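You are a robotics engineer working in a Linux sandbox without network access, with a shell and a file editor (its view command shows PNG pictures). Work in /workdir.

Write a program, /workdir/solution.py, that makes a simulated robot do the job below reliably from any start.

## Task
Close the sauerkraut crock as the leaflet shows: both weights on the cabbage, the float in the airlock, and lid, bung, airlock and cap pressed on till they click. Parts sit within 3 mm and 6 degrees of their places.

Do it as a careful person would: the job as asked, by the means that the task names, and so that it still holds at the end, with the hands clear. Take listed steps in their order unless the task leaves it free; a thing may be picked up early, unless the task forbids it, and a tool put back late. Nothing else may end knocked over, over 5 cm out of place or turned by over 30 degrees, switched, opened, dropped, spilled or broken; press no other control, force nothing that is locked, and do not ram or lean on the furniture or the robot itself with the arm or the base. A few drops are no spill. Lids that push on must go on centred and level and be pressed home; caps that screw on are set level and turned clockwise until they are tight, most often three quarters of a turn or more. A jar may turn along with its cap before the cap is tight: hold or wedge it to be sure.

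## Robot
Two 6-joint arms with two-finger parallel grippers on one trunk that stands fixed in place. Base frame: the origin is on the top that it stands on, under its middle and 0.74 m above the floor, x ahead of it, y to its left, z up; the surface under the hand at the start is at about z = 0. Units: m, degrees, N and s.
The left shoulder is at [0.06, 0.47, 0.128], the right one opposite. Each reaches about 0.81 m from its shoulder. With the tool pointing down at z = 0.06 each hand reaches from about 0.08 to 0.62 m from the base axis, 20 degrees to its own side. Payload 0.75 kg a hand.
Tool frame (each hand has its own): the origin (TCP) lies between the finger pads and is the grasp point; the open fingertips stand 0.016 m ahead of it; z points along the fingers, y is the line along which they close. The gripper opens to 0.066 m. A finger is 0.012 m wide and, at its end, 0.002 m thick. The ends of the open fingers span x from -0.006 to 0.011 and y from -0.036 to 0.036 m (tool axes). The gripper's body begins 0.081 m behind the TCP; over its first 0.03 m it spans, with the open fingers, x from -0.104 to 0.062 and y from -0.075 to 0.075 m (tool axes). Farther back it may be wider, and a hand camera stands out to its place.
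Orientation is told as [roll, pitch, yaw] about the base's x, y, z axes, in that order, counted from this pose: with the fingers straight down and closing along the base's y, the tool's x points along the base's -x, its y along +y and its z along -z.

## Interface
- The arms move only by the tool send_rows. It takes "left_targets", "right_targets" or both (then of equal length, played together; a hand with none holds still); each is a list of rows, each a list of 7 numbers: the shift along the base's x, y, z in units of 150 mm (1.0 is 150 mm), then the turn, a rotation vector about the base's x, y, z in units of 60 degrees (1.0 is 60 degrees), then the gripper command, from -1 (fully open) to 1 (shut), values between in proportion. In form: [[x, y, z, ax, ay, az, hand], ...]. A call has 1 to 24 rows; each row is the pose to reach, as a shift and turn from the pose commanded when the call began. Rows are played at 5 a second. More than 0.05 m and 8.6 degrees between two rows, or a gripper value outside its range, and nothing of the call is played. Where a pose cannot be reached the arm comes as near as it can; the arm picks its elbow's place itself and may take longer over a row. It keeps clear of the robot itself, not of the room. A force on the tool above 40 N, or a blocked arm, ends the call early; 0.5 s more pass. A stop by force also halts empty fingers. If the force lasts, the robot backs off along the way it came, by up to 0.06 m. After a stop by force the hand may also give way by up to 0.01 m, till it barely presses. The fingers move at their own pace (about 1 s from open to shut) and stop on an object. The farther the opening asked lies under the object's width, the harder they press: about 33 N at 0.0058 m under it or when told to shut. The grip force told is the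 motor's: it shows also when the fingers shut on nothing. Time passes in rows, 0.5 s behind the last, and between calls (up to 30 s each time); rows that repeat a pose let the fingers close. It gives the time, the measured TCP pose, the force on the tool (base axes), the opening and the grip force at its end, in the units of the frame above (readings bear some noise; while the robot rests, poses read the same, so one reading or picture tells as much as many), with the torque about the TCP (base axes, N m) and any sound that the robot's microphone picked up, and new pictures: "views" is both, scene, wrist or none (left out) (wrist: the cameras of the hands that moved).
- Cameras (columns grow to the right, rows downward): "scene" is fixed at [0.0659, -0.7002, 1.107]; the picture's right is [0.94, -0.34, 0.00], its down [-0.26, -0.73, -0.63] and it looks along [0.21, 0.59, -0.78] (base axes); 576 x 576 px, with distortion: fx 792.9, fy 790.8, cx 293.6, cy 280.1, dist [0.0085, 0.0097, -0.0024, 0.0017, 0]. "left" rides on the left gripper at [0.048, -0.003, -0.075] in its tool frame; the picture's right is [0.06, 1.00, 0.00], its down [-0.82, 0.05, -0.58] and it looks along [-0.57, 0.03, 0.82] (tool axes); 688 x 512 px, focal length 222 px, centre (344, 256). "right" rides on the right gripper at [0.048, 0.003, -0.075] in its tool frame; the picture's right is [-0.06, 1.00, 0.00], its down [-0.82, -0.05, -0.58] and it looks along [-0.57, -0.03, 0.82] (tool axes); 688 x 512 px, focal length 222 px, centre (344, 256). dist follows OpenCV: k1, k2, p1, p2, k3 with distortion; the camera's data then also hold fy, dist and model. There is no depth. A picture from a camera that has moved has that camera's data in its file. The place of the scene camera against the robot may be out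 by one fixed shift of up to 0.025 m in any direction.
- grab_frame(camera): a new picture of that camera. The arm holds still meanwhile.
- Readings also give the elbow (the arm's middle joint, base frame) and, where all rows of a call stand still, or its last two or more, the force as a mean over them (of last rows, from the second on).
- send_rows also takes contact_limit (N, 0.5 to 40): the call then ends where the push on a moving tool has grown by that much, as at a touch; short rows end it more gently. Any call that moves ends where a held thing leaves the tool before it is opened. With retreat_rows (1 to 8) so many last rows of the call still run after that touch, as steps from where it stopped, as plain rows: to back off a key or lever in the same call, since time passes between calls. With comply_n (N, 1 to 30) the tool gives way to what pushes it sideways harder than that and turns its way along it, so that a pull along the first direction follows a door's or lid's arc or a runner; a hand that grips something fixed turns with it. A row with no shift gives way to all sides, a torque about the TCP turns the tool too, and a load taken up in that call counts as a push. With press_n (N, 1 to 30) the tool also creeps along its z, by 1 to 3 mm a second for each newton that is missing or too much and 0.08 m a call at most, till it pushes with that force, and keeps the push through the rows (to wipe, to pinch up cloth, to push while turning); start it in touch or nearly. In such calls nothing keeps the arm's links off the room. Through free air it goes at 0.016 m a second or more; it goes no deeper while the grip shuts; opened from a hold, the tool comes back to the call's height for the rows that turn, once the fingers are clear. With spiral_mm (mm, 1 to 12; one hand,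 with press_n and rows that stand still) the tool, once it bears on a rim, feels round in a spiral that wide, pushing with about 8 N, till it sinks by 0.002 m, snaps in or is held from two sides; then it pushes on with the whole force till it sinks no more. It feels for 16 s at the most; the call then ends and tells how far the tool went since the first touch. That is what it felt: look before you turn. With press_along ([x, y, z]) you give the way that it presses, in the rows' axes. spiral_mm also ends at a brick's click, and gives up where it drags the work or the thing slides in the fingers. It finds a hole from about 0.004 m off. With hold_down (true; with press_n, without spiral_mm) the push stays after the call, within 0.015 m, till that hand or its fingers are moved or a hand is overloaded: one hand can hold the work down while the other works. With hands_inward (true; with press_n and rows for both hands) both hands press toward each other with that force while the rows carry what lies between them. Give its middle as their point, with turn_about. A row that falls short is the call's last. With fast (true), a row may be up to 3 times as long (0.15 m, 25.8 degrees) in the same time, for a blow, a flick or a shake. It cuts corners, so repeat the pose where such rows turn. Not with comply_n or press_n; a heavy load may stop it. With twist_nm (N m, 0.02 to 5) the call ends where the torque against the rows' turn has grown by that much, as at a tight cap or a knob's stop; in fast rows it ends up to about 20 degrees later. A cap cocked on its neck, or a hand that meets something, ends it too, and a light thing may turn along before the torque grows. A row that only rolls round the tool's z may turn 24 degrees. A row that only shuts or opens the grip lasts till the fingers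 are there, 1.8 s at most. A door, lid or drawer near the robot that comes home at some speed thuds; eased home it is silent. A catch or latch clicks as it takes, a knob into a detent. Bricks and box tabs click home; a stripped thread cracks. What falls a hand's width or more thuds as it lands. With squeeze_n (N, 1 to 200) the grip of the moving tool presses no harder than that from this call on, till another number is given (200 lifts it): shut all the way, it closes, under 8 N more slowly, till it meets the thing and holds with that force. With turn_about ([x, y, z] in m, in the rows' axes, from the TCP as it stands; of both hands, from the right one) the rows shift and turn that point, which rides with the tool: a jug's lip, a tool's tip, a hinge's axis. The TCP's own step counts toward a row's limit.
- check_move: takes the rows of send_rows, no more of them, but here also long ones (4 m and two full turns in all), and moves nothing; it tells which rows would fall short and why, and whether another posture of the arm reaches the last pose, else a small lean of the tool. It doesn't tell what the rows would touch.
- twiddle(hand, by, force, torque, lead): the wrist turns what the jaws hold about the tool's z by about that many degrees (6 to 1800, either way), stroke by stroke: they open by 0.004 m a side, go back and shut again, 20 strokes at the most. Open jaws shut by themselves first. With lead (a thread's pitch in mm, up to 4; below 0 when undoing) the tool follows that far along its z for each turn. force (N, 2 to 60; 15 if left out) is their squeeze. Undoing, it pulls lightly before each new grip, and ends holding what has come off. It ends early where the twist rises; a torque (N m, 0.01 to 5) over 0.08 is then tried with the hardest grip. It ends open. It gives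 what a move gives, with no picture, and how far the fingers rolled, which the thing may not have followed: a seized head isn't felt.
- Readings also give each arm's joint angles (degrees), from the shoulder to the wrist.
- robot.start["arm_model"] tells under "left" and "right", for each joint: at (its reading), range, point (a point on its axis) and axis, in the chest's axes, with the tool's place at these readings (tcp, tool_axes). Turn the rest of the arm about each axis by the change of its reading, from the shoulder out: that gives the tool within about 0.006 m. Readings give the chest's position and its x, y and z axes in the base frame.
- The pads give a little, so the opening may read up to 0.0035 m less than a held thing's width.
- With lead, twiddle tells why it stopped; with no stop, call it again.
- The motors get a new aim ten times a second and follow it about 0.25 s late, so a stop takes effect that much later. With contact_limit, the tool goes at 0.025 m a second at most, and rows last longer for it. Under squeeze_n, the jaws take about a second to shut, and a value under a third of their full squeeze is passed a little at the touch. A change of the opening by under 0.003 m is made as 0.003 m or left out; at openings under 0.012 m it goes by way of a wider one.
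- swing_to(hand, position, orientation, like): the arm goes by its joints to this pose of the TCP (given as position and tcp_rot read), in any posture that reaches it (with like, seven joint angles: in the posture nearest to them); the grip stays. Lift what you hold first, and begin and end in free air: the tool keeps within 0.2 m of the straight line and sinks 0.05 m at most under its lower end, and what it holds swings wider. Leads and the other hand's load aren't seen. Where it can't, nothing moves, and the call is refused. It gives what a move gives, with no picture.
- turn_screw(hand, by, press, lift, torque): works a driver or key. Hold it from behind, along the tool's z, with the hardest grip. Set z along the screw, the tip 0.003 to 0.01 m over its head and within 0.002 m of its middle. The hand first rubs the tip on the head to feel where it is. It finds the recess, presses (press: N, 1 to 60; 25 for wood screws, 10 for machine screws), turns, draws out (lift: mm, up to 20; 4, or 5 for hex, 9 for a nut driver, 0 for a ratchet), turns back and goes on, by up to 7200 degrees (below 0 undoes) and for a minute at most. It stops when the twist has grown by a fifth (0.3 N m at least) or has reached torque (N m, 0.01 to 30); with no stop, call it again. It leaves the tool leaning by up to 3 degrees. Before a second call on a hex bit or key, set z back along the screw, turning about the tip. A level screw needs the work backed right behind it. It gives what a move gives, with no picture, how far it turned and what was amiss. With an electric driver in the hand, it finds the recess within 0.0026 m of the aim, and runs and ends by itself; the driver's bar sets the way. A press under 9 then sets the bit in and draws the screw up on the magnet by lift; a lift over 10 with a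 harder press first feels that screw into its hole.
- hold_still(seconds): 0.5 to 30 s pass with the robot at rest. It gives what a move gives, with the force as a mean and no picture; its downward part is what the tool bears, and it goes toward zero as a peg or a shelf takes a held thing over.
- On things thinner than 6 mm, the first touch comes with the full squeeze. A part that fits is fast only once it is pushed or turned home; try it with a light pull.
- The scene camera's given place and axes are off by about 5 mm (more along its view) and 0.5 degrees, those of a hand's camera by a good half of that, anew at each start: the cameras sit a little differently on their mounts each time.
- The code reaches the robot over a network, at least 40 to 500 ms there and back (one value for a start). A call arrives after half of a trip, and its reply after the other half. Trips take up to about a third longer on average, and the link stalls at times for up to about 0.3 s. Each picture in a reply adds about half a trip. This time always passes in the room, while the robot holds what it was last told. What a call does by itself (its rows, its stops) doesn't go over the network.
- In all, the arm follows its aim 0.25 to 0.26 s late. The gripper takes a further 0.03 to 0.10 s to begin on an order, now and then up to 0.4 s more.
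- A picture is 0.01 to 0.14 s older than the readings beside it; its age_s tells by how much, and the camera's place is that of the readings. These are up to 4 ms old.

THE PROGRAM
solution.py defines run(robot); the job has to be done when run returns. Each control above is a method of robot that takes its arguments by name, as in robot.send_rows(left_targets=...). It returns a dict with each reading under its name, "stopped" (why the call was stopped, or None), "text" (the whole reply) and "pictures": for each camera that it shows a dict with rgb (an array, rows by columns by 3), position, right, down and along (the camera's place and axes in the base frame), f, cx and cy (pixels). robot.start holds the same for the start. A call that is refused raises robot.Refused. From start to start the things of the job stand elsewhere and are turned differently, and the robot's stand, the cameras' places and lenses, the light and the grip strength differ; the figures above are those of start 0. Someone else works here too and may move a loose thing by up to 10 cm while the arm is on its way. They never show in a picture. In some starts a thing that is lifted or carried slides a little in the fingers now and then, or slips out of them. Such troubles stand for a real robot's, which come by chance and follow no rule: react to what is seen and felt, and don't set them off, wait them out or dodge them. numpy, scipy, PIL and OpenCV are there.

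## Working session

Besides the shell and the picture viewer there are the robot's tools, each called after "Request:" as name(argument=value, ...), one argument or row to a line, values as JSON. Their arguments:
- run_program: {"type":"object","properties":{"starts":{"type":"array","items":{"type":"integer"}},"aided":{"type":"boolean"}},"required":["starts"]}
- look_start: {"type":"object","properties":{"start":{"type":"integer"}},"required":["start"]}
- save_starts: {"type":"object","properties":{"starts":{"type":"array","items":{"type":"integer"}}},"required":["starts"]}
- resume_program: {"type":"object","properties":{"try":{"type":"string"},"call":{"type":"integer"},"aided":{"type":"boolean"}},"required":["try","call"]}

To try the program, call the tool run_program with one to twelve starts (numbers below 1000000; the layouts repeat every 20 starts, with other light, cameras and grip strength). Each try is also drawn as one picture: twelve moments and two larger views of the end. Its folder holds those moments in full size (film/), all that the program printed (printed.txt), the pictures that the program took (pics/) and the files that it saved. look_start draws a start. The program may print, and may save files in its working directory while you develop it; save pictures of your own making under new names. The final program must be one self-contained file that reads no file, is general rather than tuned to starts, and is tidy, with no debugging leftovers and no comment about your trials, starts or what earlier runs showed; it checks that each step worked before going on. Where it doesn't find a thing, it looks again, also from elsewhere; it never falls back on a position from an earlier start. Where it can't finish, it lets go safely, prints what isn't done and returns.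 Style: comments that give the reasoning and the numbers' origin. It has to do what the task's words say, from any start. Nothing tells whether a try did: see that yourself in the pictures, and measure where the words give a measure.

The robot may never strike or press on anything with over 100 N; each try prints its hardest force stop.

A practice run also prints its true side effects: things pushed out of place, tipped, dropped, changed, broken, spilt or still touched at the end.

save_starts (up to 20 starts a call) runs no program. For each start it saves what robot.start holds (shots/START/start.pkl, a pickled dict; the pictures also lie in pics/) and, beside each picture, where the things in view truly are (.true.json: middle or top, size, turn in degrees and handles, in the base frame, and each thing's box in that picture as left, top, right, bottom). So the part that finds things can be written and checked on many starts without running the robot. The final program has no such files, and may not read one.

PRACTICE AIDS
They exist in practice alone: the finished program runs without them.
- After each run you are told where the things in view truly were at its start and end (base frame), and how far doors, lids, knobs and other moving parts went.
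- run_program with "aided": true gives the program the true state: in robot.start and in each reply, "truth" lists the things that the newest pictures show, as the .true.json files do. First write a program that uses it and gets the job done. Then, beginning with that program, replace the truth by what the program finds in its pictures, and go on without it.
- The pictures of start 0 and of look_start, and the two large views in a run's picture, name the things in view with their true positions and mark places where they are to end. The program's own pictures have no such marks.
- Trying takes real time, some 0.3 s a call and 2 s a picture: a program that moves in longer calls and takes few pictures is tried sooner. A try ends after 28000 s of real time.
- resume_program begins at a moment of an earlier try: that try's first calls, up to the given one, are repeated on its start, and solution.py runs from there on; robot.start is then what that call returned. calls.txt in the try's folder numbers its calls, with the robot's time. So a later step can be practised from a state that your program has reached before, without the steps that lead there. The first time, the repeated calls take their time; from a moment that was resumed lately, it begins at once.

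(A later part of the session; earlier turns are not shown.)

```bash
cd /workdir/dev; cat src/10_geometry.py src/40_world.py
```

```text
import copy
import itertools
from collections import Counter, namedtuple

import cv2
import numpy as np
from scipy import ndimage
from scipy.optimize import lsq_linear
from scipy.spatial.transform import Rotation

# ---------------------------------------------------------------------------
# Poses: 4x4 matrices, in metres and radians.  Most helpers take whole arrays.
# ---------------------------------------------------------------------------
MM = 0.001
DEG = np.pi / 180
X, Y, Z = np.eye(3)
inv = np.linalg.inv
norm = np.linalg.norm


def shift(offset):
    offset = np.asarray(offset, float)
    pose = np.broadcast_to(np.eye(4), offset.shape[:-1] + (4, 4)).copy()
    pose[..., :3, 3] = offset
    return pose


def turn(axis, angle):
    """Rotation about the x, y or z axis (0, 1, 2)."""
    angle = np.asarray(angle, float)
    pose = shift(np.zeros(angle.shape + (3,)))
    i, j = (axis + 1) % 3, (axis + 2) % 3
    pose[..., i, i] = pose[..., j, j] = np.cos(angle)
    pose[..., j, i] = np.sin(angle)
    pose[..., i, j] = -np.sin(angle)
    return pose


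def from_twist(twist):
    """Pose from six numbers: a shift and a rotation vector."""
    pose = shift(twist[..., :3])
    pose[..., :3, :3] = Rotation.from_rotvec(twist[..., 3:]).as_matrix()
    return pose


def to_twist(pose):
    return np.concatenate([pose[..., :3, 3], Rotation.from_matrix(pose[..., :3, :3]).as_rotvec()], -1)


def between(start, end):
    """Shift and turn from one pose to another, both along the base's axes."""
    step = shift(end[..., :3, 3] - start[..., :3, 3])
    step[..., :3, :3] = end[..., :3, :3] @ np.swapaxes(start[..., :3, :3], -1, -2)
    return to_twist(step)


def nudged(pose, twist):
    """The pose shifted and turned about its own origin, along the base's axes."""
    result = shift(pose[..., :3, 3] + twist[..., :3])
    result[..., :3, :3] = Rotation.from_rotvec(twist[..., 3:]).as_matrix() @ pose[..., :3, :3]
    return result


def carry(pose, points):
    return np.asarray(points) @ np.swapaxes(pose[..., :3, :3], -1, -2) + (
        pose[..., None, :3, 3] if pose.ndim > 2 else pose[:3, 3])


def raised(pose, height):
    return shift(Z * height) @ pose


def axes_pose(axes, position):
    """Pose from rounded axes (columns), made square again."""
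    u, _, vt = np.linalg.svd(axes)
    pose = shift(position)
    pose[:3, :3] = u @ vt
    return pose


def lean_of(pose):
    """Angle between a pose's z axis and the vertical."""
    return np.arccos(np.clip(pose[..., 2, 2], -1, 1))


def wrapped(angle):
    return (angle + np.pi) % (2 * np.pi) - np.pi


# ---------------------------------------------------------------------------
# The arms.  Link lengths are those of robot.start["arm_model"] turned back to
# zero readings, where the arm points straight up.  Here q holds the six moving
# joints, with signs chosen so that both arms obey the same formulas.
# ---------------------------------------------------------------------------
SIDES = ("left", "right")
SHOULDER = {"left": np.array([0.06, 0.47, 0.128]), "right": np.array([0.06, -0.47, 0.128])}
UPPER_ARM = np.array([0.0595, 0.0, 0.3])
FOREARM = 0.3
HAND_LENGTH = 0.1998
FULL_REACH = norm(UPPER_ARM) + FOREARM
# The joint ranges less a few degrees for sag and zero errors; the wrist's pitch
# also stays off 0, where the two roll joints line up.
Q_LOW = np.array([-168, -60, 5, -168, 14, -168]) * DEG
Q_HIGH = np.array([168, 68, 170, 168, 122, 168]) * DEG
TOOL_DOWN = turn(1, np.pi)
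# The hand cameras in the tool frame, as the interface gives them (right, down, along).
CAMERA_MOUNT = {
    "left": axes_pose([[0.0601, -0.8166, -0.574], [0.9982, 0.0492, 0.0345], [0, -0.575, 0.8181]],
                      [0.0476, -0.0029, -0.0751]),
    "right": axes_pose([[-0.0601, -0.8166, -0.574], [0.9982, -0.0492, -0.0345], [0, -0.575, 0.8181]],
                       [0.0476, 0.0029, -0.0751])}


def links(side, q):
    """The frame after each of the six joints."""
    q = np.moveaxis(np.asarray(q), -1, 0)
    frames = [shift(SHOULDER[side]) @ turn(2, q[0])]
    frames.append(frames[-1] @ turn(1, q[1]))
    frames.append(frames[-1] @ shift(UPPER_ARM) @ turn(1, q[2]))
    frames.append(frames[-1] @ shift(Z * FOREARM) @ turn(2, q[3]))
    frames.append(frames[-1] @ turn(1, q[4]))
    frames.append(frames[-1] @ turn(2, q[5]))
    return frames


def forward(side, q):
    return links(side, q)[-1] @ shift(Z * HAND_LENGTH)


def jacobian(side, q, point):
    """Shift of a point on the hand, and the hand's turn, for each joint (..., 6, 6)."""
    columns = []
    for frame, k in zip(links(side, q), (2, 1, 1, 2, 1, 2)):
        axis = frame[..., :3, k]
        columns.append(np.concatenate([np.cross(axis, point - frame[..., :3, 3]), axis], -1))
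    return np.stack(columns, -1)


def inverse(side, tool, longest=FULL_REACH):
    """Elbow-up joint angles for tool poses, and how far the wrist is from the shoulder.

    Where that is more than the longest span allowed, the wrist stops short."""
    wrist = tool[..., :3, 3] - HAND_LENGTH * tool[..., :3, 2] - SHOULDER[side]
    span = norm(wrist, axis=-1)
    upper, bend, used = norm(UPPER_ARM), np.arctan2(UPPER_ARM[0], UPPER_ARM[2]), np.minimum(span, longest)
    at_shoulder = np.arccos(np.clip((upper**2 + used**2 - FOREARM**2) / (2 * upper * used), -1, 1))
    at_elbow = np.arccos(np.clip((upper**2 + FOREARM**2 - used**2) / (2 * upper * FOREARM), -1, 1))
    waist = np.arctan2(wrist[..., 1], wrist[..., 0])
    shoulder = np.arccos(wrist[..., 2] / span) - at_shoulder - bend
    elbow = np.pi - at_elbow + bend
    rest = turn(1, -shoulder - elbow) @ turn(2, -waist) @ tool
    return np.stack([waist, shoulder, elbow, np.arctan2(rest[..., 1, 2], rest[..., 0, 2]), lean_of(rest),
                     np.arctan2(rest[..., 2, 1], -rest[..., 2, 0])], -1), span


def aimed(position, heading, lean):
    """Tool pose with level jaws; it leans towards the heading, with the camera on the low side."""
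    return shift(position) @ turn(2, heading) @ turn(1, -np.asarray(lean)) @ TOOL_DOWN


# The fingers, measured in the hand cameras' pictures.  Their ends are 11 mm wide
# and toe in, so they bear on a thing just behind the tips, a little off the TCP.
FINGER_TIP = 0.0162
FINGER_MIDDLE = np.array([0.0037, -0.001, 0.0])
OPEN_GAP = 0.066


def on_fingers(points, gap):
    """Points given as (x, outwards from the pad, z, ...), placed on both fingers."""
    both = []
    for sign in (-1, 1):
        placed = np.array(points, float)
        placed[:, 1] = sign * (placed[:, 1] + gap / 2) + FINGER_MIDDLE[1]
        both.append(placed)
    return both


def hand_balls(gap):
    """Balls (x, y, z, radius) that fill the hand, in the tool frame; the first four are the tips."""
    tips = on_fingers([(0.0005, 0.002, 0.0137, 0.0025), (0.007, 0.002, 0.0137, 0.0025)], gap)
    fingers = on_fingers([(-0.002, 0.005, 0.002, 0.005), (0.008, 0.005, 0.002, 0.005),
                          (-0.005, 0.009, -0.014, 0.008), (0.009, 0.009, -0.014, 0.008),
                          (-0.01, 0.014, -0.035, 0.011), (0.013, 0.014, -0.035, 0.011),
                          (-0.016, 0.017, -0.06, 0.015), (0.018, 0.017, -0.06, 0.015)], gap)
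    rail = [(x, y, -0.097, 0.021) for x in (-0.015, 0.015) for y in (-0.06, -0.03, 0, 0.03, 0.06)]
    cameras = [(0.053, 0, -0.089, 0.014), (-0.052, 0, -0.13, 0.018)]
    cameras += [(-0.084, y, -0.122, 0.025) for y in (-0.008, 0.008)]
    wrist = [(0, 0, -0.135, 0.032), (0, 0, -0.17, 0.036), (0, 0, -0.205, 0.042)]
    return np.vstack(tips + fingers + [rail, cameras, wrist])


def arm_balls(side, q, gap):
    """Centres and radii of the balls that fill the hand, the forearm and the elbow."""
    frames = links(side, q)
    hand = hand_balls(gap)
    forearm = np.outer(np.linspace(0, 0.25, 6), Z)
    centres = [carry(frames[-1] @ shift(Z * HAND_LENGTH), hand[:, :3]), carry(frames[2], forearm),
               carry(frames[1], [[0, 0, 0.29], [0, 0, 0.2]])]
    return np.concatenate(centres, -2), np.r_[hand[:, 3], 0.055, 0.04, 0.03, 0.03, 0.035, 0.04, 0.05, 0.035]


# ---------------------------------------------------------------------------
# What is known of the room.  The readings are off by degrees, mostly through
# fixed zero errors of the joints, so these errors and the parts' places are
# solved for together, from all sightings at once.
# ---------------------------------------------------------------------------
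# Spreads of an arm's unknowns: six joint zeros, the camera's seat, the shoulder's place.
ARM_SPREAD = np.r_[np.array([0.6, 0.6, 0.6, 3, 3, 3]) * DEG, [1.5 * MM] * 3, [0.4 * DEG] * 3, [2 * MM] * 3]
UNKNOWNS = {"left": np.arange(15), "right": np.arange(15, 30)}
# What that model leaves unexplained in a sighting.
SIGHTING_FLOOR = np.diag(np.repeat([0.3 * MM, 0.1 * DEG], 3) ** 2)
# How far a part may be from where it was found or put: (shifts, turns) along the base's axes.
FOUND = ((0.03, 0.03, 0.3 * MM), (0.2 * DEG, 0.2 * DEG, 20 * DEG))
NUDGED = ((4 * MM, 4 * MM, 0.3 * MM), (0.2 * DEG, 0.2 * DEG, 5 * DEG))
ASKEW = ((4 * MM, 4 * MM, 6 * MM), (6 * DEG, 6 * DEG, 6 * DEG))
# Share of a model's edge points that have to lie on edges of the picture.
GOOD_SUPPORT = 0.6
CELL = 0.01
TABLE = np.moveaxis(np.mgrid[-0.1:0.9:CELL, -0.75:0.75:CELL, 0:1], 0, -1)[:, :, 0]
# The arms' stands reach this far to the sides; beyond them there may be a wall.
SIDE_ROOM = (-0.6, 0.6)
LEVELS = np.arange(CELL / 2, 0.4, CELL)


def convincing(result):
    return result is not None and result.seen > 12 and result.support > GOOD_SUPPORT


class Part:
    """A thing of the job, with the sightings of it since it last moved."""

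    def __init__(self, shape, pose, spread):
        self.shape = shape
        self.restart(pose, spread)

    def restart(self, pose, spread):
        self.pose = self.anchor = pose
        self.level = spread is not ASKEW  # whether it is known to lie flat
        self.prior = belief(pose, shift(self.middle), *spread)
        self.sightings = []

    @property
    def middle(self):
        return carry(self.pose, self.shape.middle)


class World:
    def __init__(self):
        self.parts = []
        self.past = []  # earlier places of parts, whose sightings still calibrate the arms
        self.errors = np.zeros(30)
        self.covariance = np.diag(np.tile(ARM_SPREAD, 2) ** 2)
        self.seat = dict(CAMERA_MOUNT)  # each camera against its own fingers
        self.seat_support = dict.fromkeys(SIDES, 0.0)
        self.tints = {side: [] for side in SIDES}
        self.cell_shades = []  # for each picture that went into the map
        self.bare = np.zeros(TABLE.shape[:2], bool)
        self.room = np.ones(self.bare.shape + LEVELS.shape)
        self.walls = SIDE_ROOM

    def flange(self, side, q):
        errors = self.errors[UNKNOWNS[side]]
        return shift(errors[12:]) @ forward(side, q + errors[:6])

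    def camera(self, side, q):
        return self.flange(side, q) @ from_twist(self.errors[UNKNOWNS[side]][6:12]) @ self.seat[side]

    def tool(self, side, q):
        """Where the fingers' frame truly is at these readings."""
        return self.camera(side, q) @ inv(self.seat[side])

    def joints(self, side, tool):
        """The readings at which the fingers' frame is at these poses, and the arm's span there."""
        errors = self.errors[UNKNOWNS[side]]
        q, span = inverse(side, shift(-errors[12:]) @ tool @ inv(from_twist(errors[6:12])), FULL_REACH - 0.02)
        return q - errors[:6], span

    def balls(self, side, q, gap):
        return arm_balls(side, q + self.errors[UNKNOWNS[side]][:6], gap)

    def levers(self, side, q, pose):
        """How each of the arm's unknowns moves what it sees at this pose, in that pose's axes."""
        point, flange = pose[..., :3, 3], self.flange(side, q)
        axes = flange[..., :3, :3]
        swung = np.cross(axes, (point - flange[..., :3, 3])[..., None], axis=-2)
        joints = jacobian(side, q + self.errors[UNKNOWNS[side]][:6], point)
        shifts = np.concatenate([joints[..., :3, :], axes, swung, np.eye(3) + 0 * axes], -1)
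        turns = np.concatenate([joints[..., 3:, :], 0 * axes, axes, 0 * axes], -1)
        back = np.swapaxes(pose[..., :3, :3], -1, -2)
        return np.concatenate([back @ shifts, back @ turns], -2)

    def solve(self):
        """Least squares over all sightings, with less and less weight on those that disagree."""
        parts = self.parts + self.past
        own = 30 + np.arange(6 * len(parts)).reshape(-1, 6)
        for tolerance in (1e5, 1e3, 100, 25, 25):
            normal = np.zeros((30 + own.size,) * 2)
            gradient = np.r_[self.errors / np.tile(ARM_SPREAD, 2) ** 2, np.zeros(own.size)]
            normal[:30, :30] = np.diag(np.tile(ARM_SPREAD, 2) ** -2)
            for part, index in zip(parts, own):
                normal[np.ix_(index, index)] = part.prior
                gradient[index] = part.prior @ to_twist(inv(part.anchor) @ part.pose)
            for side in SIDES:
                records = [(index, part.pose, *sighting[1:]) for part, index in zip(parts, own)
                           for sighting in part.sightings if sighting[0] == side]
                if not records:
                    continue
                index, pose, q, seen, weight = map(np.array, zip(*records))
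                miss = to_twist(inv(pose) @ self.camera(side, q) @ seen)
                weight = weight / (1 + np.einsum("ni,nij,nj->n", miss, weight, miss) / tolerance)[:, None, None]
                rows = np.zeros((len(miss), 6, len(gradient)))
                rows[:, :, UNKNOWNS[side]] = self.levers(side, q, pose)
                rows[np.arange(len(miss))[:, None], np.arange(6), index] = -1
                weighted = (weight @ rows).reshape(-1, len(gradient))
                normal += rows.reshape(weighted.shape).T @ weighted
                gradient += weighted.T @ miss.ravel()
            self.covariance = inv(normal)
            step = -self.covariance @ gradient
            self.errors += step[:30]
            for part, index in zip(parts, own):
                part.pose = part.pose @ from_twist(step[index])

    def doubt(self, side, q, part):
        """Covariance of where the part should appear to this camera, in the part's axes."""
        index = np.r_[UNKNOWNS[side], 30 + 6 * self.parts.index(part) + np.arange(6)]
        rows = np.c_[self.levers(side, q, part.pose), -np.eye(6)]
        return rows @ self.covariance[np.ix_(index, index)] @ rows.T

    def add(self, part):
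        self.parts.append(part)
        self.solve()
        return part

    def remove(self, part):
        """The part is in a hand now, or gone."""
        if len(part.sightings) > 1:
            self.past.append(copy.copy(part))
        self.parts.remove(part)
        self.solve()

    def move(self, part, pose, spread):
        self.remove(part)
        part.restart(pose, spread)
        self.add(part)

    def record(self, view, part, result):
        weight = np.linalg.solve(np.eye(6) + result.information @ SIGHTING_FLOOR, result.information)
        part.sightings.append((view.side, view.q, inv(view.pose) @ result.unbiased, weight))

    def aim(self, view):
        view.pose, view.tool = self.camera(view.side, view.q), self.tool(view.side, view.q)
        if self.tints[view.side]:
            view.tint = np.median(self.tints[view.side], axis=0)

    def find_fingers(self, view):
        """Seat the camera against the open fingers; it may be off by up to 9 mm, most along its view."""
        self.aim(view)
        guesses = view.pose @ inv(CAMERA_MOUNT[view.side]) @ shift(
            np.array(list(itertools.product((-4, 0, 4), (-4, 0, 4), (-7, -2, 2, 7)))) * MM)
        results = [fit(view, Fingers(view.gap), guess, belief(guess, guess, 4 * MM, 0.3 * DEG), None, slide=8)
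                   for guess in guesses]
        best = max(filter(None, results), key=lambda result: result.support, default=None)
        if best and best.support > max(0.8, self.seat_support[view.side]):
            self.seat[view.side], self.seat_support[view.side] = inv(best.pose) @ view.pose, best.support
        self.aim(view)

    def learn_tint(self, view):
        """The table's colour: the commonest one in the space that the arms work in."""
        pixels, depth = view.project(TABLE[20:65, 25:125].reshape(-1, 3))
        pixels = pixels[(depth > 0) & ~view.sample(view.masked, pixels, True)]
        shades = view.shades()[0][tuple(np.rint(pixels).astype(int).T[::-1])]
        if len(shades) > 300:
            tint = np.median(shades, axis=0)
            for _ in range(4):
                tint = np.average(shades, 0, np.exp(-norm((shades - tint) / [0.03, 0.05, 0.4], axis=1) ** 2) + 1e-9)
            self.tints[view.side].append(tint)

    def things(self, view, but=None):
        """All that may hide a part in this view, as (shape, pose)."""
        return [(part.shape, part.pose) for part in self.parts if part is not but] + view.carried

    def track(self, view, part, spread=None):
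        """Fit a part where it is believed to be, or within a further spread of that; None if it isn't there."""
        doubt = self.doubt(view.side, view.q, part) + 6 * SIGHTING_FLOOR
        if spread:
            doubt += inv(belief(part.pose, shift(part.middle), *spread))
        slide = 2.5 * np.sqrt(np.linalg.eigvalsh(doubt[:3, :3])[-1]) * view.focal / norm(part.middle - view.pose[:3, 3])
        # The float shows through the airlock's wall.
        others = view.carried if part.shape is FLOAT and part.middle[2] > RIM else self.things(view, but=part)
        near = fit(view, part.shape, part.pose, inv(doubt), others, 3)
        far = fit(view, part.shape, part.pose, inv(doubt), others, min(slide, 25)) if slide > 5 else None
        # A shadow's border can pass for an edge, so a fit farther off has to be clearly better.
        if convincing(far) and not (convincing(near) and near.support > far.support - 0.05):
            return far
        return near if convincing(near) else None

    def update(self, view, parts):
        """Record those of the parts that show where they are believed to be, and return their fits."""
        results = {part: self.track(view, part) for part in parts}
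        for part, result in results.items():
            if result:
                self.record(view, part, result)
        self.solve()
        self.aim(view)
        return results

    def check_stem(self, views, part):
        """But for its stem a lying airlock looks the same either way round.  Returns whether it had to be turned."""
        barrel = shift(Z * CUP.tubes[0, 2:].mean())
        turned = part.pose @ barrel @ turn(0, np.pi) @ inv(barrel)
        wrong = sum(stem_evidence(view, turned) - stem_evidence(view, part.pose) for view in views) > 3
        if wrong:
            part.restart(turned, NUDGED)
            self.solve()
        return wrong

    def discover(self, views, shape, rests, askew=False):
        """Places where these views show such a part, other than the known ones; the best attested first.

        Each is a list of (merit, view, Fit), again the best first."""
        finds = []
        for view in views:
            self.aim(view)
            tilt = np.sqrt(np.trace(self.covariance[np.ix_(*[UNKNOWNS[view.side][3:5]] * 2)]))
            slack = (0.012, 12 * DEG) if askew else (2 * MM + 0.2 * tilt, 0.5 * DEG + tilt)
            results = detect(view, shape, rests, self.things(view), slack)
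            finds += [(merit, view, result) for merit, result in results]
        places = []
        for find in sorted(finds, key=lambda each: -each[0]):
            middle = carry(find[2].pose, shape.middle)
            if self.room_at(middle * [1, 1, 0]) < -shape.radius - CELL:
                continue  # a picture on the leaflet, say
            if any(part.shape.distance(carry(inv(part.pose), middle)) < -3 * MM
                   or (part.shape is shape and norm(part.middle - middle) < 0.025) for part in self.parts):
                continue
            for place in places:
                if norm(carry(place[0][2].pose, shape.middle) - middle) < 0.02 + 0.4 * shape.radius:
                    place.append(find)
                    break
            else:
                places.append([find])
        # A merit of 2 is a perfect match; look-alikes get about 1.3.
        return sorted(places, key=lambda place: -sum(max(merit - 1.3, 0.01) ** 2 for merit, _, _ in place))

    def map_table(self, views):
        """Work out the room over the table, from how often each of its cells shows the table's colour."""
        for view in views:
            self.aim(view)
            pixels, depth = view.project(TABLE)
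            covered = view.masked.copy()
            for shape, pose in self.things(view):
                covered |= view.silhouette(shape.pieces, pose)
            covered = cv2.dilate(covered.astype(np.uint8), np.ones((9, 9))) > 0
            self.cell_shades.append(view.sample(cv2.blur(view.shades()[0], (3, 3)), pixels, 0) - view.tint)
            self.cell_shades[-1][(depth < 0.05) | view.sample(covered, pixels, True)] = np.nan
        shades = np.ma.masked_invalid(self.cell_shades)
        low, high = np.array(COLOURS["table"]).T
        share = ((shades > low) & (shades < high)).all(-1).mean(0).filled(np.nan)
        # Clear glass makes the table behind it a little greener and darker.
        red, green, light = np.moveaxis(np.ma.median(shades, axis=0).filled(0), -1, 0)
        glass = ndimage.binary_opening((green - red > 0.045) & (light < -0.2), np.ones((3, 3)))
        self.bare = (share > 0.3) & ~glass
        known = np.r_[SIDE_ROOM, TABLE[0, self.bare[25:65].mean(0) > 0.6, 1]]
        self.walls = known.min(), known.max()
        taken = ndimage.binary_opening((share <= 0.3) | glass, np.ones((2, 2)))
        patches = ndimage.label(taken)[0]
        # A tall thing hides much table behind it, so a small patch is a low thing (3 cm), or a part that
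        # was found later.  A large one rises from there as steeply as the leaflet, and a jar is 17 cm high.
        large = taken & (np.bincount(patches.ravel())[patches] > 100)
        large = ndimage.minimum_filter(ndimage.maximum_filter(large, 5), 5)
        for part in self.parts:
            under = patches[norm(TABLE - part.middle * [1, 1, 0], axis=-1) < CELL]
            taken &= large | ~np.isin(patches, under)
        heights = np.maximum(0.03 * (taken | large) + 2 * CELL * ndimage.distance_transform_edt(large), 0.17 * glass)
        solid = LEVELS < heights[..., None]
        if solid.any():
            outside, inside = (ndimage.distance_transform_edt(each) - 0.5 for each in (~solid, solid))
            self.room = np.where(solid, -inside, outside) * CELL

    def room_at(self, points):
        """How far points are from the things that are no parts of the job."""
        index = np.moveaxis((points - TABLE[0, 0] - Z * LEVELS[0]) / CELL, -1, 0)
        return ndimage.map_coordinates(self.room, index.reshape(3, -1), order=1, mode="nearest").reshape(index.shape[1:])
```

```bash
cd /workdir/dev; cat src/50_arm.py src/60_plan.py
```

```text
# ---------------------------------------------------------------------------
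# Moving.
# ---------------------------------------------------------------------------
class Setback(Exception):
    """A step went wrong in a way that another attempt may mend."""


# The longest row: a little under the interface's 0.05 m and 8.6 degrees.
ROW = np.array([0.042, 7.2 * DEG])
ROW_UNITS = np.repeat([0.15, 60 * DEG], 3)
# N m for each radian that a joint is held back from its aim, from the torque readings under a push.
STIFFNESS = np.array([60, 230, 250, 22, 80, 12])
# How far each joint sags for each metre of lever at the hand's middle: by the arm's own
# weight, and with a weight or the lid in the fingers.  At long reach that comes to 2 or 3 cm.
SAG, LOADED_SAG = np.array([[0, 2.6, 1.5, 7, 3, 0], [0, 3.2, 2.1, 12, 6, 0]]) * DEG
FULL_SQUEEZE = 200  # the interface's number for no limit
FORCE_STOP = 40  # N at which the robot ends a call
# What counts as the same miss in a fine move: sideways, in height, in tilt and in turn.
FINE = np.array([0.3 * MM, 0.3 * MM, MM, DEG, DEG, 0.5 * DEG])


def dead_band(q):
    """How far friction lets each joint rest behind its aim: half the motion lost when it turns back.

    The shoulder's grows with its load, that is with the wrist's reach.  The wrist joints run freely."""
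    reach = norm(links("left", q)[3][..., :2, 3] - SHOULDER["left"][:2], axis=-1)
    return (np.array([0.26, 0.05, 0.45, 0, 0, 0]) + 1.45 * reach[..., None] * np.eye(6)[1]) * DEG


def length_of(twist):
    """How far a twist shifts, and how far it turns."""
    return np.stack([norm(twist[..., :3], axis=-1), norm(twist[..., 3:], axis=-1)], -1)


def densely(path, step):
    """Joint angles along straight legs through the path, at most a step apart."""
    legs = [np.linspace(start, end, 2 + int(abs(end - start).max() / step))[1:] for start, end in zip(path, path[1:])]
    return np.vstack([path[0], *legs])


class Arm:
    def __init__(self, robot, world, side):
        self.robot, self.world, self.side = robot, world, side
        self.offsets = []  # of the camera's reading from the tool's, which has a small fixed error
        self.read(robot.start)
        self.load = None  # the part in the fingers
        self.width = 0.0  # how wide it is between them
        self.in_hand = None  # its pose in the tool frame
        self.aim = self.q + self.sag(self.q)  # the joint angles that the motors are aiming at
        self.lead = np.zeros(6)  # how far friction keeps them behind that, by the way that they last moved
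        self.grip = -1.0
        self.clicks = 0

    def read(self, reply):
        turned = Rotation.from_euler("xyz", reply[self.side + "_tcp_rot"], degrees=True).as_matrix()
        self.reading = axes_pose(turned, reply[self.side + "_position"]) @ TOOL_DOWN
        offset = np.median(self.offsets, axis=0) if self.offsets else np.zeros(6)
        self.q = inverse(self.side, nudged(self.reading, offset))[0]
        self.gap = reply[self.side + "_finger_gap"]
        self.force = np.array(reply[self.side + "_force"])

    @property
    def tool(self):
        return self.world.tool(self.side, self.q)

    def sag(self, q):
        middle = (forward(self.side, q) @ shift(-Z * HAND_LENGTH / 2))[..., :3, 3]
        heavy = self.load and self.load.shape in (WEIGHT, LID)
        return jacobian(self.side, q, middle)[..., 2, :] * (LOADED_SAG if heavy else SAG)

    def send(self, aims, **options):
        """Play joint aims as rows.  Returns why the robot stopped early, if it did."""
        for first in range(0, len(aims), 24):
            batch = np.array(aims[first:first + 24])
            rows = between(forward(self.side, self.aim), forward(self.side, batch)) / ROW_UNITS
            rows = np.c_[rows, np.full(len(rows), self.grip)]
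            try:
                reply = self.robot.send_rows(**{self.side + "_targets": rows.tolist()}, views="none", **options)
            except self.robot.Refused as refusal:
                raise Setback(f"a move of the {self.side} arm was refused: {refusal}") from refusal
            self.read(reply)
            self.clicks += "snap" in reply["text"] or "click" in reply["text"]
            for aim, band in zip(batch, dead_band(batch)):
                self.aim, self.lead = aim, np.clip(self.lead + aim - self.aim, -band, band)
            # After a stop, or a row that fell short, the robot counts from where the tool is.
            if reply["stopped"] or "out of reach" in reply["text"]:
                self.aim, self.lead = self.q, np.zeros(6)
                return reply["stopped"] or "out of reach"
        return None

    def follow(self, path, pace=1.0, rest=1):
        """Move through free air along a path of joint angles, easing in and out, at this share of the top speed."""
        path = densely([self.q, *path], 0.25 * DEG)
        leads = [self.lead]
        for step, band in zip(np.diff(path, axis=0), dead_band(path[1:])):
            leads.append(np.clip(leads[-1] + 5 * step, -band, band))
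        aims = np.vstack([self.aim, (path + leads + self.sag(path))[1:]])
        poses = forward(self.side, aims)
        progress = np.r_[0, np.cumsum((length_of(between(poses[:-1], poses[1:])) / ROW).max(1) + 1e-9)]
        share = np.linspace(0, 1, 2 + int(1.5 * progress[-1] / pace))[1:]
        marks = np.r_[3 * share**2 - 2 * share**3, np.ones(rest)] * progress[-1]
        stopped = self.send(np.stack([np.interp(marks, progress, joint) for joint in aims.T], 1))
        if stopped:
            raise Setback(f"the {self.side} arm was stopped: {stopped}")
        # Counting from where the arm has got to keeps the errors of these estimates from adding up.
        self.aim = self.q + self.lead + self.sag(self.q)

    def glide(self, tool, pace=0.3):
        """Move straight to a pose through free air; it lands within some millimetres."""
        step = between(self.tool, tool)
        shares = np.linspace(0, 1, 2 + int((length_of(step) / [0.01, 3 * DEG]).max()))[1:]
        path = self.world.joints(self.side, nudged(self.tool, np.outer(shares, step)))[0]
        self.follow(np.clip(path, Q_LOW - 5 * DEG, Q_HIGH + 3 * DEG), pace)

    def rise(self, height):
        self.glide(raised(self.tool, height))

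    def levers(self, spot):
        return jacobian(self.side, self.q + self.world.errors[UNKNOWNS[self.side]][:6], carry(self.tool, spot))

    def lower(self, tool, spot, within=MM, step=7 * MM):
        """Come down to a pose in short steps, with a spot of the tool frame kept right over its place.

        The three big joints stick by millimetres whenever they turn back, so each keeps to its way
        unless it is far out, and the wrist mends the rest.  It ends early where the hand stops
        following, at about 10 N.  Returns how high the spot still is."""
        stalls, behind = 0, 0.0
        for _ in range(8 + int(length_of(between(self.tool, tool))[0] / step)):
            miss = between(self.tool @ shift(spot), tool @ shift(spot))
            height, aside, levers = -miss[2], norm(miss[:2]), self.levers(spot)
            if (aside < within and height < MM) or (stalls > 1 and behind > min(9 * MM, 2 * height)):
                break
            way = np.linalg.solve(levers, miss)
            far = abs(way) > (0.3 if height > 9 * MM else 0.9) * DEG
            lead = np.sign(np.where(far | (self.lead == 0), way, self.lead)) * dead_band(self.q)
            # Less than the whole rest is asked for, since a joint that breaks loose adds to it.
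            drop = min(step, height if height < 3 * MM else 0.7 * height)
            if aside > within + 0.2 * height or (lead * self.lead < 0).any():
                drop = min(drop, 0.2 * height)
            wanted = np.r_[0.8 * miss[:2], -drop, 0.5 * miss[3:]]
            change = lsq_linear(np.vstack([levers / FINE[:, None], np.eye(6) / (4 * DEG)]), np.r_[wanted / FINE, 0 * FINE],
                                (np.where(lead > 0, 0, -4 * DEG), np.where(lead < 0, 0, 4 * DEG))).x
            if self.send([self.aim + change + lead - self.lead] * 3):
                break
            asked, sunk = -levers[2] @ change, height + between(self.tool @ shift(spot), tool @ shift(spot))[2]
            behind = max(0, behind + asked - sunk)
            stalls = stalls + 1 if sunk < 0.3 * asked or asked < 0.5 * MM < behind else 0
        return -between(self.tool @ shift(spot), tool @ shift(spot))[2]

    def press(self, spot, travel, shove=False):
        """Push straight down at a spot, harder and harder, until something clicks.  Returns whether it did.

        Each joint's aim runs ahead by just what makes it bear its share, so the hand neither
        tips nor pushes sideways.  The push ends if the spot sinks by more than this travel.
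        The force reading includes friction, so the robot's stop can come too soon for a stiff
        fit; a shove adds the last 15 N in a single row, which the stop is too slow to prevent."""
        clicks, start, height = self.clicks, self.aim, carry(self.tool, spot)[2]
        down = np.linalg.solve(self.levers(spot), -np.eye(6)[2])
        per_newton = -self.levers(spot)[2] / STIFFNESS
        stopped, sunk = None, 0.0
        for force in np.arange(5, 60, 4):
            aim = start + sunk * down + force * per_newton
            stopped = self.send([(self.aim + aim) / 2, aim, aim])
            sunk = np.clip(height - carry(self.tool, spot)[2], sunk, sunk + 6 * MM)
            if stopped or self.clicks > clicks or sunk > travel:
                break
            if norm(self.force) > FORCE_STOP - 6:
                stopped = self.send([aim + 15 * per_newton] * 3) if shove else None
                break
        if not stopped:
            self.send(np.linspace(self.aim, start + sunk * down, 7)[1:])
        return self.clicks > clicks

    def set_gap(self, gap, squeeze=FULL_SQUEEZE):
        """Open or shut the fingers to this gap; at 0 they grip with the squeeze given."""
        self.grip = float(np.clip(1 - 2 * gap / OPEN_GAP, -1, 1))
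        self.send([self.aim] * 5, squeeze_n=squeeze)


# ---------------------------------------------------------------------------
# Planning: which hand takes a part how, and by which way it gets there.
# ---------------------------------------------------------------------------
# The spot on the pads that bears on a part, and how far the pads' corners reach beyond it.
PAD = FINGER_MIDDLE + Z * 0.012
PAD_AHEAD, PAD_ASIDE = FINGER_TIP - PAD[2], 5.5 * MM
SPINS = turn(2, np.arange(-180, 180, 10) * DEG)
HOVER = 0.05
RELEASE = 0.01  # how much wider than the part the fingers open to let it go
# The mast between the arms, as (x, y, z, radius).
MAST = np.array([(-0.2 * z, 0, z, 0.05) for z in np.arange(0, 0.5, 0.04)])
FINGER_BALLS, HAND_BALLS = 12, len(hand_balls(0))

# A way to hold a part: the width that is gripped, the gap to come with, the squeeze in N, and
# the tool's poses in the part's frame.
Hold = namedtuple("Hold", "width opening squeeze grasps")
Plan = namedtuple("Plan", "cost part arm hold grasp goal")


def spins_of(shape):
    return SPINS if shape.round else np.eye(4)[None]


def across(shape, lowest):
    """Grasps at every lean about the line on which the fingers close, with their tips down to this height."""
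    leans = (np.arange(-50, 51, 10) if shape in (WEIGHT, LID) else np.arange(-180, 180, 7.5)) * DEG
    heights = lowest + PAD_AHEAD * abs(np.cos(leans)) + PAD_ASIDE * abs(np.sin(leans))
    poses = aimed(np.outer(heights, Z) + shape.middle * Y, 0, leans) @ shift(-PAD)
    if shape.round:
        return poses
    return np.vstack([poses, shift(shape.middle) @ turn(2, np.pi) @ shift(-shape.middle) @ poses])


# The fingertips stay 2 to 3 mm above what lies below them.  The rubber and
# the thin plastic are held lightly, so that they keep their shape.
HOLDS = {shape: Hold(width * MM, opening * MM, squeeze, across(shape, lowest * MM))
         for shape, width, opening, squeeze, lowest in [
             (WEIGHT, 12, 27, FULL_SQUEEZE, 17.5), (LID, 46, 66, FULL_SQUEEZE, 22.5), (BUNG, 36, 60, 9, 18),
             (CUP, 37, 54, 14, 46), (FLOAT, 23, 50, 12, 26), (CAP, 44, 66, 14, 3)]}
# An airlock that lies crosswise at the end of the arm's reach can still be
# fetched by the two ends of its barrel, with the fingertips just short of the stem.
BY_ENDS = Hold(55 * MM, OPEN_GAP, 14, shift(Z * CUP.tubes[0, 2:].mean()) @ turn(0, [np.pi / 2, -np.pi / 2])
               @ shift(-PAD - Z * (7 * MM + PAD_AHEAD)))


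class Planner:
    def __init__(self, world, arms):
        self.world, self.arms = world, arms
        self.shunned = []  # tool poses at which something went wrong

    def other(self, arm):
        return self.arms[1 - self.arms.index(arm)]

    def parked(self, arm):
        """Out at the arm's own side, high enough to be over everything, looking across the table."""
        out = np.sign(SHOULDER[arm.side][1])
        return self.world.joints(arm.side, aimed([0.32, out * 0.45, 0.29], -out * 70 * DEG, 0))[0]

    def room_for(self, points, but=()):
        """Distance from points to the table and to all that stands on it."""
        room = np.minimum(points[..., 2], self.world.room_at(points))
        for part in self.world.parts:
            if part not in but:
                room = np.minimum(room, part.shape.distance(carry(inv(part.pose), points)))
        return room

    def clearance(self, arm, q, gap, other_q, but=()):
        """The least room around the arm.  All but the fingers' ends count as 5 mm thicker."""
        centres, radii = self.world.balls(arm.side, q, gap)
        radii = radii + 5 * MM * (np.arange(len(radii)) >= FINGER_BALLS)
        room = np.minimum(centres[..., 1] - self.world.walls[0], self.world.walls[1] - centres[..., 1]) + 5 * MM
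        room[..., :HAND_BALLS] = np.minimum(room[..., :HAND_BALLS], self.room_for(centres[..., :HAND_BALLS, :], but))
        others, sizes = self.world.balls(self.other(arm).side, other_q, OPEN_GAP)
        for centre, size in zip(np.vstack([others[FINGER_BALLS:], MAST[:, :3]]), np.r_[sizes[FINGER_BALLS:], MAST[:, 3]]):
            room = np.minimum(room, norm(centres - centre, axis=-1) - size)
        return (room - radii).min(-1)

    def effort(self, arm, tools, gap, but=()):
        """How awkward it is to come down to these tool poses; infinite where it can't be done."""
        q, span = self.world.joints(arm.side, np.stack([tools, raised(tools, HOVER)]))
        spare = np.minimum(q - Q_LOW, Q_HIGH - q).min((0, -1))
        stretch = FULL_REACH - span.max(0)
        # Jaws that aren't level would meet a lying part one before the other.
        askew, lean = tools[..., 2, 1], lean_of(tools @ TOOL_DOWN)
        possible = (spare > 0) & (stretch > 0.01) & (abs(askew) < 0.36) & (lean < 100 * DEG)
        room = np.full(possible.shape, -1.0)
        room[possible] = self.clearance(arm, q[:, possible], gap, self.parked(self.other(arm)), but).min(0)
        # The forearm's roll is the softest joint, so the tool should lean in the arm's plane.
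        cost = (0.02 / np.maximum(stretch, 0.01) + np.exp(-spare / (5 * DEG)) + 3 * np.sin(q[0, ..., 3]) ** 2
                + 0.05 * q[0, ..., 5] ** 2 + lean**2 + 200 * askew**2 + 3 * np.exp(-np.maximum(room, 0) / 0.004))
        for tool in self.shunned:
            near = norm(tools[..., :3, 3] - tool[:3, 3], axis=-1) < 0.08
            cost = cost + 2 * near * np.exp(-norm(tools[..., :3, :3] - tool[:3, :3], axis=(-2, -1)) ** 2 / 0.4)
        return np.where(room > 0, cost, np.inf)

    def efforts(self, part, pose, hold, gap):
        """The effort for each arm, each turn about a round part's axis and each grasp, with the part at a pose."""
        tools = pose @ spins_of(part.shape)[:, None] @ hold.grasps
        return np.array([self.effort(arm, tools, gap, [part]) for arm in self.arms])

    def plans(self, part, hold, goals):
        """For each goal, the best plan to take the part there."""
        taking, plans = self.efforts(part, part.pose, hold, hold.opening), []
        for goal in goals:
            costs = taking.min(1) + self.efforts(part, goal, hold, hold.width + RELEASE).min(1)
            arm, grasp = np.unravel_index(costs.argmin(), costs.shape)
            spin = spins_of(part.shape)[taking[arm, :, grasp].argmin()]
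            plans.append(Plan(costs.min(), part, self.arms[arm], hold, spin @ hold.grasps[grasp], goal))
        return plans

    def spare_places(self, part):
        """Poses in which the part could be laid on bare table, with room for the fingers around it."""
        spots = TABLE[::7, ::7][self.world.bare[::7, ::7]]
        spots = spots[(spots[:, 0] > 0.15) & (spots[:, 0] < 0.55) & (abs(spots[:, 1]) < 0.45)]
        room = self.world.room_at(spots)
        for other in self.world.parts:
            if other is not part:
                room = np.minimum(room, norm((spots - other.middle)[:, :2], axis=1) - other.shape.radius)
        spots = spots[np.argsort(-room)[:max(3, np.count_nonzero(room > max(part.shape.radius, 0.04) + 0.04))]][:24]
        rests = RESTS[part.shape][:1] + [rest for rest in RESTS[part.shape][1:] if lies(rest) and upturned(part.pose)]
        return np.array([shift(spot) @ spin @ rest for rest in rests for spot in spots
                         for spin in (SPINS[::4] if lies(rest) or not part.shape.round else SPINS[:1])])

    def relay(self, part, goals):
        """The plan to lay the part where it is best taken anew, for one of the goals; its cost is that of both ways."""
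        usual, places, plans = HOLDS[part.shape], self.spare_places(part), []

        def efforts(poses, hold, gap):
            return np.array([self.efforts(part, pose, hold, gap).min(1) for pose in poses])

        stopping = efforts(places, usual, usual.opening)
        onwards = (stopping + efforts(goals, usual, usual.width + RELEASE).min(0)).min((1, 2))
        for hold in [usual, BY_ENDS] if part.shape is CUP and lies(part.pose) else [usual]:
            # The usual hold is the surer one.
            laying = stopping if hold is usual else efforts(places, hold, hold.opening) + 5
            costs = (efforts([part.pose], hold, hold.opening) + laying).min((1, 2)) + onwards
            plans.append(self.plans(part, hold, [places[costs.argmin()]])[0]._replace(cost=costs.min()))
        return min(plans, key=lambda plan: plan.cost)

    def route(self, arm, end):
        """Joint angles for a way up, across and down: the lowest with room to spare."""
        ends = np.array([arm.q, end])
        tools = self.world.tool(arm.side, ends)
        far = norm(tools[0, :3, 3] - tools[1, :3, 3]) > 0.08
        best = None
        for height in ([] if far else [0.0]) + [0.17, 0.21, 0.25, 0.29, 0.33]:
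            tops = shift(np.outer(np.maximum(height - tools[:, 2, 3], 0), Z)) @ tools
            path = [ends[0], *np.clip(self.world.joints(arm.side, tops)[0], Q_LOW, Q_HIGH), ends[1]]
            q = densely(path, 2 * DEG)
            room = self.clearance(arm, q, arm.gap, self.other(arm).q)
            along = self.world.tool(arm.side, q)
            if arm.load:
                outline = carry(along @ arm.in_hand, np.vstack(arm.load.shape.pieces)[::3])
                room = np.minimum(room, self.room_for(outline).min(-1))
            # Near its ends the way can't have more room than they have.
            gone = norm(along[:, None, :3, 3] - tools[:, :3, 3], axis=-1)
            shortfall = (np.minimum(0.04 if arm.load else 0.03, (room[[0, -1]] + 0.25 * gone).min(1)) - room).max()
            if best is None or shortfall < best[0] - 2 * MM:
                best = shortfall, room.min(), path
            if shortfall < 3 * MM:
                break
        return best[2][1:]
```

```bash
cd /workdir/dev; sed -n 1,270p src/70_job.py
```

```text
# ---------------------------------------------------------------------------
# The job.
# ---------------------------------------------------------------------------
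# The leaflet's order.  For each part: the height of the mouth that it goes into, and the heights of
# its lower end when the fingers let go and when it is in place.  They follow from the parts' sizes.
# The fingers don't fit into the airlock, so they let the float go with their tips 2 mm over its rim.
# For a part that has to click, push is the gap and the height at which the fingertips can press on it:
# beside the lid's collar, around the bung's hole, just inside the airlock's rim, on top of the cap.
Step = namedtuple("Step", "shape mouth release seat push")
STEPS = [Step(shape, *np.multiply(heights, MM), push and tuple(np.multiply(push, MM))) for shape, heights, push in [
    (WEIGHT, (135, 98, 98), None), (WEIGHT, (135, 98, 98), None), (LID, (135, 127, 127), (66, 147)),
    (BUNG, (163, 149, 149), (22, 175)), (CUP, (175, 153, 153), (18, 222)), (FLOAT, (230, 206, 189), None),
    (CAP, (230, 217, 217), (12, 233))]]
LID_STEP, LID_TOP, TUBE_TOP = STEPS[2], 147 * MM, 222 * MM
# Where to try, along and across the camera's view, if a part catches on an edge.  The
# fits have 1 to 1.5 mm of play, and a picture tells the distance least well.
PROBES = np.array([(0, 0), (2.2, 0), (-2.2, 0), (0, 2.2), (0, -2.2)]) * MM
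# Poses of the left hand for a look round, as (x, y, z, heading, lean); the right hand's
# are their mirror images.  They cover the table and turn every wrist joint.
SURVEY = [(0.25, 0.22, 0.28, -15, 12), (0.38, 0.2, 0.27, -125, 0), (0.22, 0.1, 0.28, 35, -10),
          (0.36, 0.22, 0.27, 110, 8), (0.34, 0.3, 0.28, -95, 20)]
CLEAR_HEIGHT = 0.28  # with the TCP this high the fingers are over the closed crock
# A plan that costs more than this has the arm at a limit or the hand close to something.
AWKWARD = 10
# How many moves a step may take, and how often the same setback may come.
ATTEMPTS, REPEATS = 24, 5


class Missing(Setback):
    """A part isn't where it was."""

    def __init__(self, part):
        super().__init__(f"the {part.shape.name} isn't where it was")
        self.part = part


class Job:
    def __init__(self, robot):
        self.robot = robot
        self.world = World()
        self.arms = [Arm(robot, self.world, side) for side in SIDES]
        self.planner = Planner(self.world, self.arms)
        self.crock = Part(CROCK, shift(0.35 * X), FOUND)  # its shape grows by all that has clicked onto it
        self.fitted = []  # the parts of the steps that are done
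        self.last_seen = {}  # where to begin looking for a shape that is missing
        self.view = None  # the latest
        self.chosen = None  # the pose that the part in hand was taken for
        self.setback = None  # the last one, until the hands are clear of it

    # -- looking ------------------------------------------------------------

    def view_of(self, arm, picture):
        view = View(arm.side, picture, arm.gap)
        arm.q = view.q
        arm.offsets.append(between(arm.reading, view.read_tool))
        if self.world.seat_support[arm.side] < 0.95 and arm.grip == -1 and not arm.load:
            self.world.find_fingers(view)
        self.world.aim(view)
        other = self.planner.other(arm)
        view.mask_robot(*self.world.balls(other.side, other.q, other.gap))
        view.carried = [(each.load.shape, each.tool @ each.in_hand) for each in self.arms if each.load]
        self.view = view
        return view

    def picture(self, arm):
        return self.view_of(arm, self.robot.grab_frame(camera=arm.side)["pictures"][arm.side])

    def pictures_from(self, arm, poses):
        """A picture from each pose, or from a little above it where something tall is in the way."""
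        views = []
        for pose in poses:
            tools = shift(np.outer(np.arange(0.03 if arm.load else 0, 0.1, 0.01), Z)) @ pose
            q = np.clip(self.world.joints(arm.side, tools)[0], Q_LOW, Q_HIGH)
            room = self.planner.clearance(arm, q, arm.gap, self.planner.parked(self.planner.other(arm)))
            free = (room > 5 * MM) & (self.planner.room_for(tools[:, :3, 3]) > HOVER)
            if free.any():
                self.go_to(arm, tools[free.argmax()])
                views.append(self.picture(arm))
        return views

    def look_round(self, arm):
        """Pictures of the whole table; the arm ends parked."""
        out = np.sign(SHOULDER[arm.side][1])
        views = self.pictures_from(arm, [aimed([x, out * y, z], out * heading * DEG, lean * DEG)
                                         for x, y, z, heading, lean in SURVEY])
        self.park(arm)
        return views + [self.picture(arm)]

    def look_over(self, arm, place):
        """Pictures of a place and its surroundings, with the fingers hiding a different side in each."""
        way = (place - SHOULDER[arm.side])[:2]
        position = np.r_[SHOULDER[arm.side][:2] + way * np.clip(norm(way), 0.3, 0.42) / norm(way), 0.28]
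        pose = aimed(position, np.arctan2(way[1], way[0]), np.clip(2 * (norm(way) - 0.4), 0, 0.5))
        return self.pictures_from(arm, pose @ turn(2, np.array([-50, 50]) * DEG))

    def survey(self):
        """Find the parts, calibrate both arms on them and map the rest of the table."""
        world = self.world
        views = [self.view_of(arm, self.robot.start["pictures"][arm.side]) for arm in self.arms]
        for arm in self.arms:
            self.park(arm)
        for arm in self.arms:
            views += self.look_round(arm)
        for view in views:
            world.learn_tint(view)
        # The big parts come first: with the arms calibrated on them the small ones are told more surely.
        for shape in (CROCK, LID, WEIGHT, WEIGHT, CAP, BUNG, FLOAT, CUP):
            for place in world.discover(views, shape, RESTS[shape][:1])[:1]:
                part = world.add(Part(shape, levelled(shape, place[0][2].pose, RESTS[shape]), FOUND))
                for _, view, result in place if shape in (CROCK, LID) else place[:1]:
                    world.record(view, part, result)
                world.solve()
                if shape is CUP:
                    world.check_stem(views, part)
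        # Now that all is known roughly, each sighting is made again from a close guess.
        for view in views:
            world.aim(view)
            for part in world.parts:
                part.sightings = [sighting for sighting in part.sightings if sighting[1] is not view.q]
            world.update(view, world.parts)
        world.map_table(views)
        self.crock = next((part for part in world.parts if part.shape is CROCK), self.crock)

    def search(self, shape, rests, last):
        """Find a part afresh: around the pose in which it was last seen, then all over the table.

        It may rest in one of the given ways or, after a fall, askew on something else."""
        world, views, near = self.world, [], last[:3, 3]
        arms = sorted(self.arms, key=lambda arm: norm(near - SHOULDER[arm.side]) + bool(arm.load))
        for thorough, arm in itertools.product((False, True), arms):
            views += self.look_round(arm) if thorough else self.look_over(arm, near)
            finds = [(place[0][0] - 0.1 * askew, askew, place[0][2].pose) for askew in (False, True)
                     for place in world.discover(views, shape, rests, askew)[:1]]
            # It may also be just where it was, and have been hidden or badly lit.
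            stayed = [fit(view, shape, last, belief(last, shift(near), *NUDGED), world.things(view), 4) for view in views]
            finds += [(1 + result.support, False, result.pose) for result in filter(convincing, stayed)]
            merit, askew, pose = max(finds, key=lambda find: find[0], default=(0, False, None))
            # A doubtful match will do only when the whole table has shown nothing better.
            if merit > (1.5 if thorough and arm is arms[1] else 1.7):
                part = world.add(Part(shape, pose, ASKEW) if askew else Part(shape, levelled(shape, pose, rests), FOUND))
                if shape is CUP and lies(part.pose):
                    world.check_stem(views, part)
                for view in views:
                    world.aim(view)
                    world.update(view, [part])
                # A look-alike or a picture of the part doesn't stay in place from one view to the next.
                if len(part.sightings) > 1:
                    world.map_table(views)
                    return part
                world.remove(part)
        raise Setback(f"the {shape.name} is nowhere to be seen")

    def find_crock(self):
        """Once the lid is on, the crock is known by that."""
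        shape, height = (LID, LID_STEP.seat) if len(self.fitted) > 2 else (CROCK, 0.0)
        found = self.search(shape, [raised(RESTS[shape][0], height)], self.on_axis(height))
        self.world.remove(found)
        self.relocate(self.world.add(self.crock), found.pose)

    def relocate(self, part, pose):
        """Believe a part to be at a new pose.  What lies in the crock goes with it."""
        if not part.level:
            return self.world.move(part, pose, ASKEW)
        pose = levelled(part.shape, pose, [part.anchor])
        if part is self.crock:
            for inside in set(self.fitted) & set(self.world.parts):
                self.relocate(inside, shift((pose - part.pose)[:3, 3]) @ inside.pose)
        self.world.move(part, pose, NUDGED)

    def refit_load(self, arm, view):
        """See how the part lies in the fingers now: it may have slid down or swung between the pads."""
        if arm.gap < arm.width / 2:
            raise Setback(f"the {arm.load.shape.name} slipped out of the fingers")
        shape, held, pad = arm.load.shape, view.tool @ arm.in_hand, view.tool @ shift(PAD)
        best = fit(view, shape, held, belief(held, pad, 0.3 * MM, 0.15 * DEG), [], 3)
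        # Some other pose nearly always fits a little better, so a slide has to be clearly more likely.
        merit = best.support + 0.15 if best else 0
        for sunk, swung in itertools.product((0, 3, 7, 12), (0, -8, 8)) if merit < 1 else []:
            guess = raised(pad @ turn(1, swung * DEG) @ inv(pad) @ held, -sunk * MM)
            prior = belief(guess, pad, np.array([2, 1, 2]) * MM, np.array([1, 3, 2]) * DEG)
            result = fit(view, shape, guess, prior, [], 12)
            if result and result.support - 0.003 * (sunk + abs(swung)) > merit:
                best, merit = result, result.support - 0.003 * (sunk + abs(swung))
        if not best or best.support < 0.4:
            raise Setback(f"the {shape.name} doesn't show in the fingers")
        arm.in_hand = inv(view.tool) @ best.pose
        view.carried = [(shape, best.pose)]
        return best

    def look(self, arm, *wanted):
        """Take a picture and bring everything in it up to date.  The wanted parts have to show."""
        world, view = self.world, self.picture(arm)
        if arm.load:
            self.refit_load(arm, view)
        for part in wanted:
            here, nearby = world.track(view, part), world.track(view, part, NUDGED if part.level else ASKEW)
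            if nearby and nearby.support > (here.support + 0.08 if here else 0):
                self.relocate(part, nearby.pose)
        results = world.update(view, world.parts)
        for part in wanted:
            if not results[part]:
                raise Missing(part)
        return view

    # -- moving -------------------------------------------------------------

    def travel(self, arm, q):
        arm.follow(self.planner.route(arm, q), pace=0.8 if arm.load else 1.0, rest=2)

    def go_to(self, arm, tool):
        self.park(self.planner.other(arm))
        self.travel(arm, np.clip(self.world.joints(arm.side, tool)[0], Q_LOW, Q_HIGH))

    def away(self, arm):
        return abs(arm.q - self.planner.parked(arm)).max() > 6 * DEG

    def park(self, arm):
        if self.away(arm):
            self.travel(arm, self.planner.parked(arm))

    # -- handling -----------------------------------------------------------

    def take(self, plan):
        arm, part, hold = plan.arm, plan.part, plan.hold
        arm.set_gap(hold.opening)
        self.go_to(arm, raised(part.pose @ plan.grasp, HOVER))
        view = self.look(arm, part)
        if part.shape is CUP and lies(part.pose) and self.world.check_stem([view], part):
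            raise Setback("the airlock lies the other way round")
        arm.glide(raised(part.pose @ plan.grasp, 0.6 * HOVER))
        self.look(arm, part)
        if arm.lower(part.pose @ plan.grasp, PAD, step=9 * MM) > 3 * MM:
            raise Setback(f"the fingers met something beside the {part.shape.name}")
        arm.set_gap(0, hold.squeeze)
        if not 0.65 * hold.width < arm.gap < hold.width + 5 * MM:
            raise Missing(part)
        # The pads draw the part to their middle, but it still stands on its floor.
        view = self.picture(arm)
        drawn = self.world.track(view, part, NUDGED if part.level else ASKEW)
        arm.load, arm.width, arm.in_hand = part, hold.width, inv(view.tool) @ (drawn.pose if drawn else part.pose)
        self.world.remove(part)
        arm.rise(HOVER)

    def best_goal(self, arm, goals, drop=6 * MM):
        """Of these poses for the load, and their turns about its axis, the one that the arm reaches best.

        A part that is held lower down than planned has to be let go higher up, by this drop at the most."""
        goals = (np.asarray(goals)[:, None] @ spins_of(arm.load.shape)).reshape(-1, 4, 4)
        for lift in np.arange(0, drop + MM, 2 * MM):
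            costs = self.planner.effort(arm, raised(goals, lift) @ inv(arm.in_hand), arm.gap + RELEASE)
            if np.isfinite(costs.min()):
                return raised(goals[costs.argmin()], lift)
        return None

    def let_go(self, arm):
        """Open the fingers a little, rise clear of the part, and open them wide."""
        arm.load = None
        arm.set_gap(arm.width + RELEASE)
        arm.rise(0.045)
        arm.set_gap(OPEN_GAP)

    def leave(self, arm, pose, spread):
        """Let the load go, and see that it has come to rest at about this pose."""
        part = arm.load
        part.restart(pose, spread)
        self.world.add(part)
        self.let_go(arm)
        self.look(arm, part)
```

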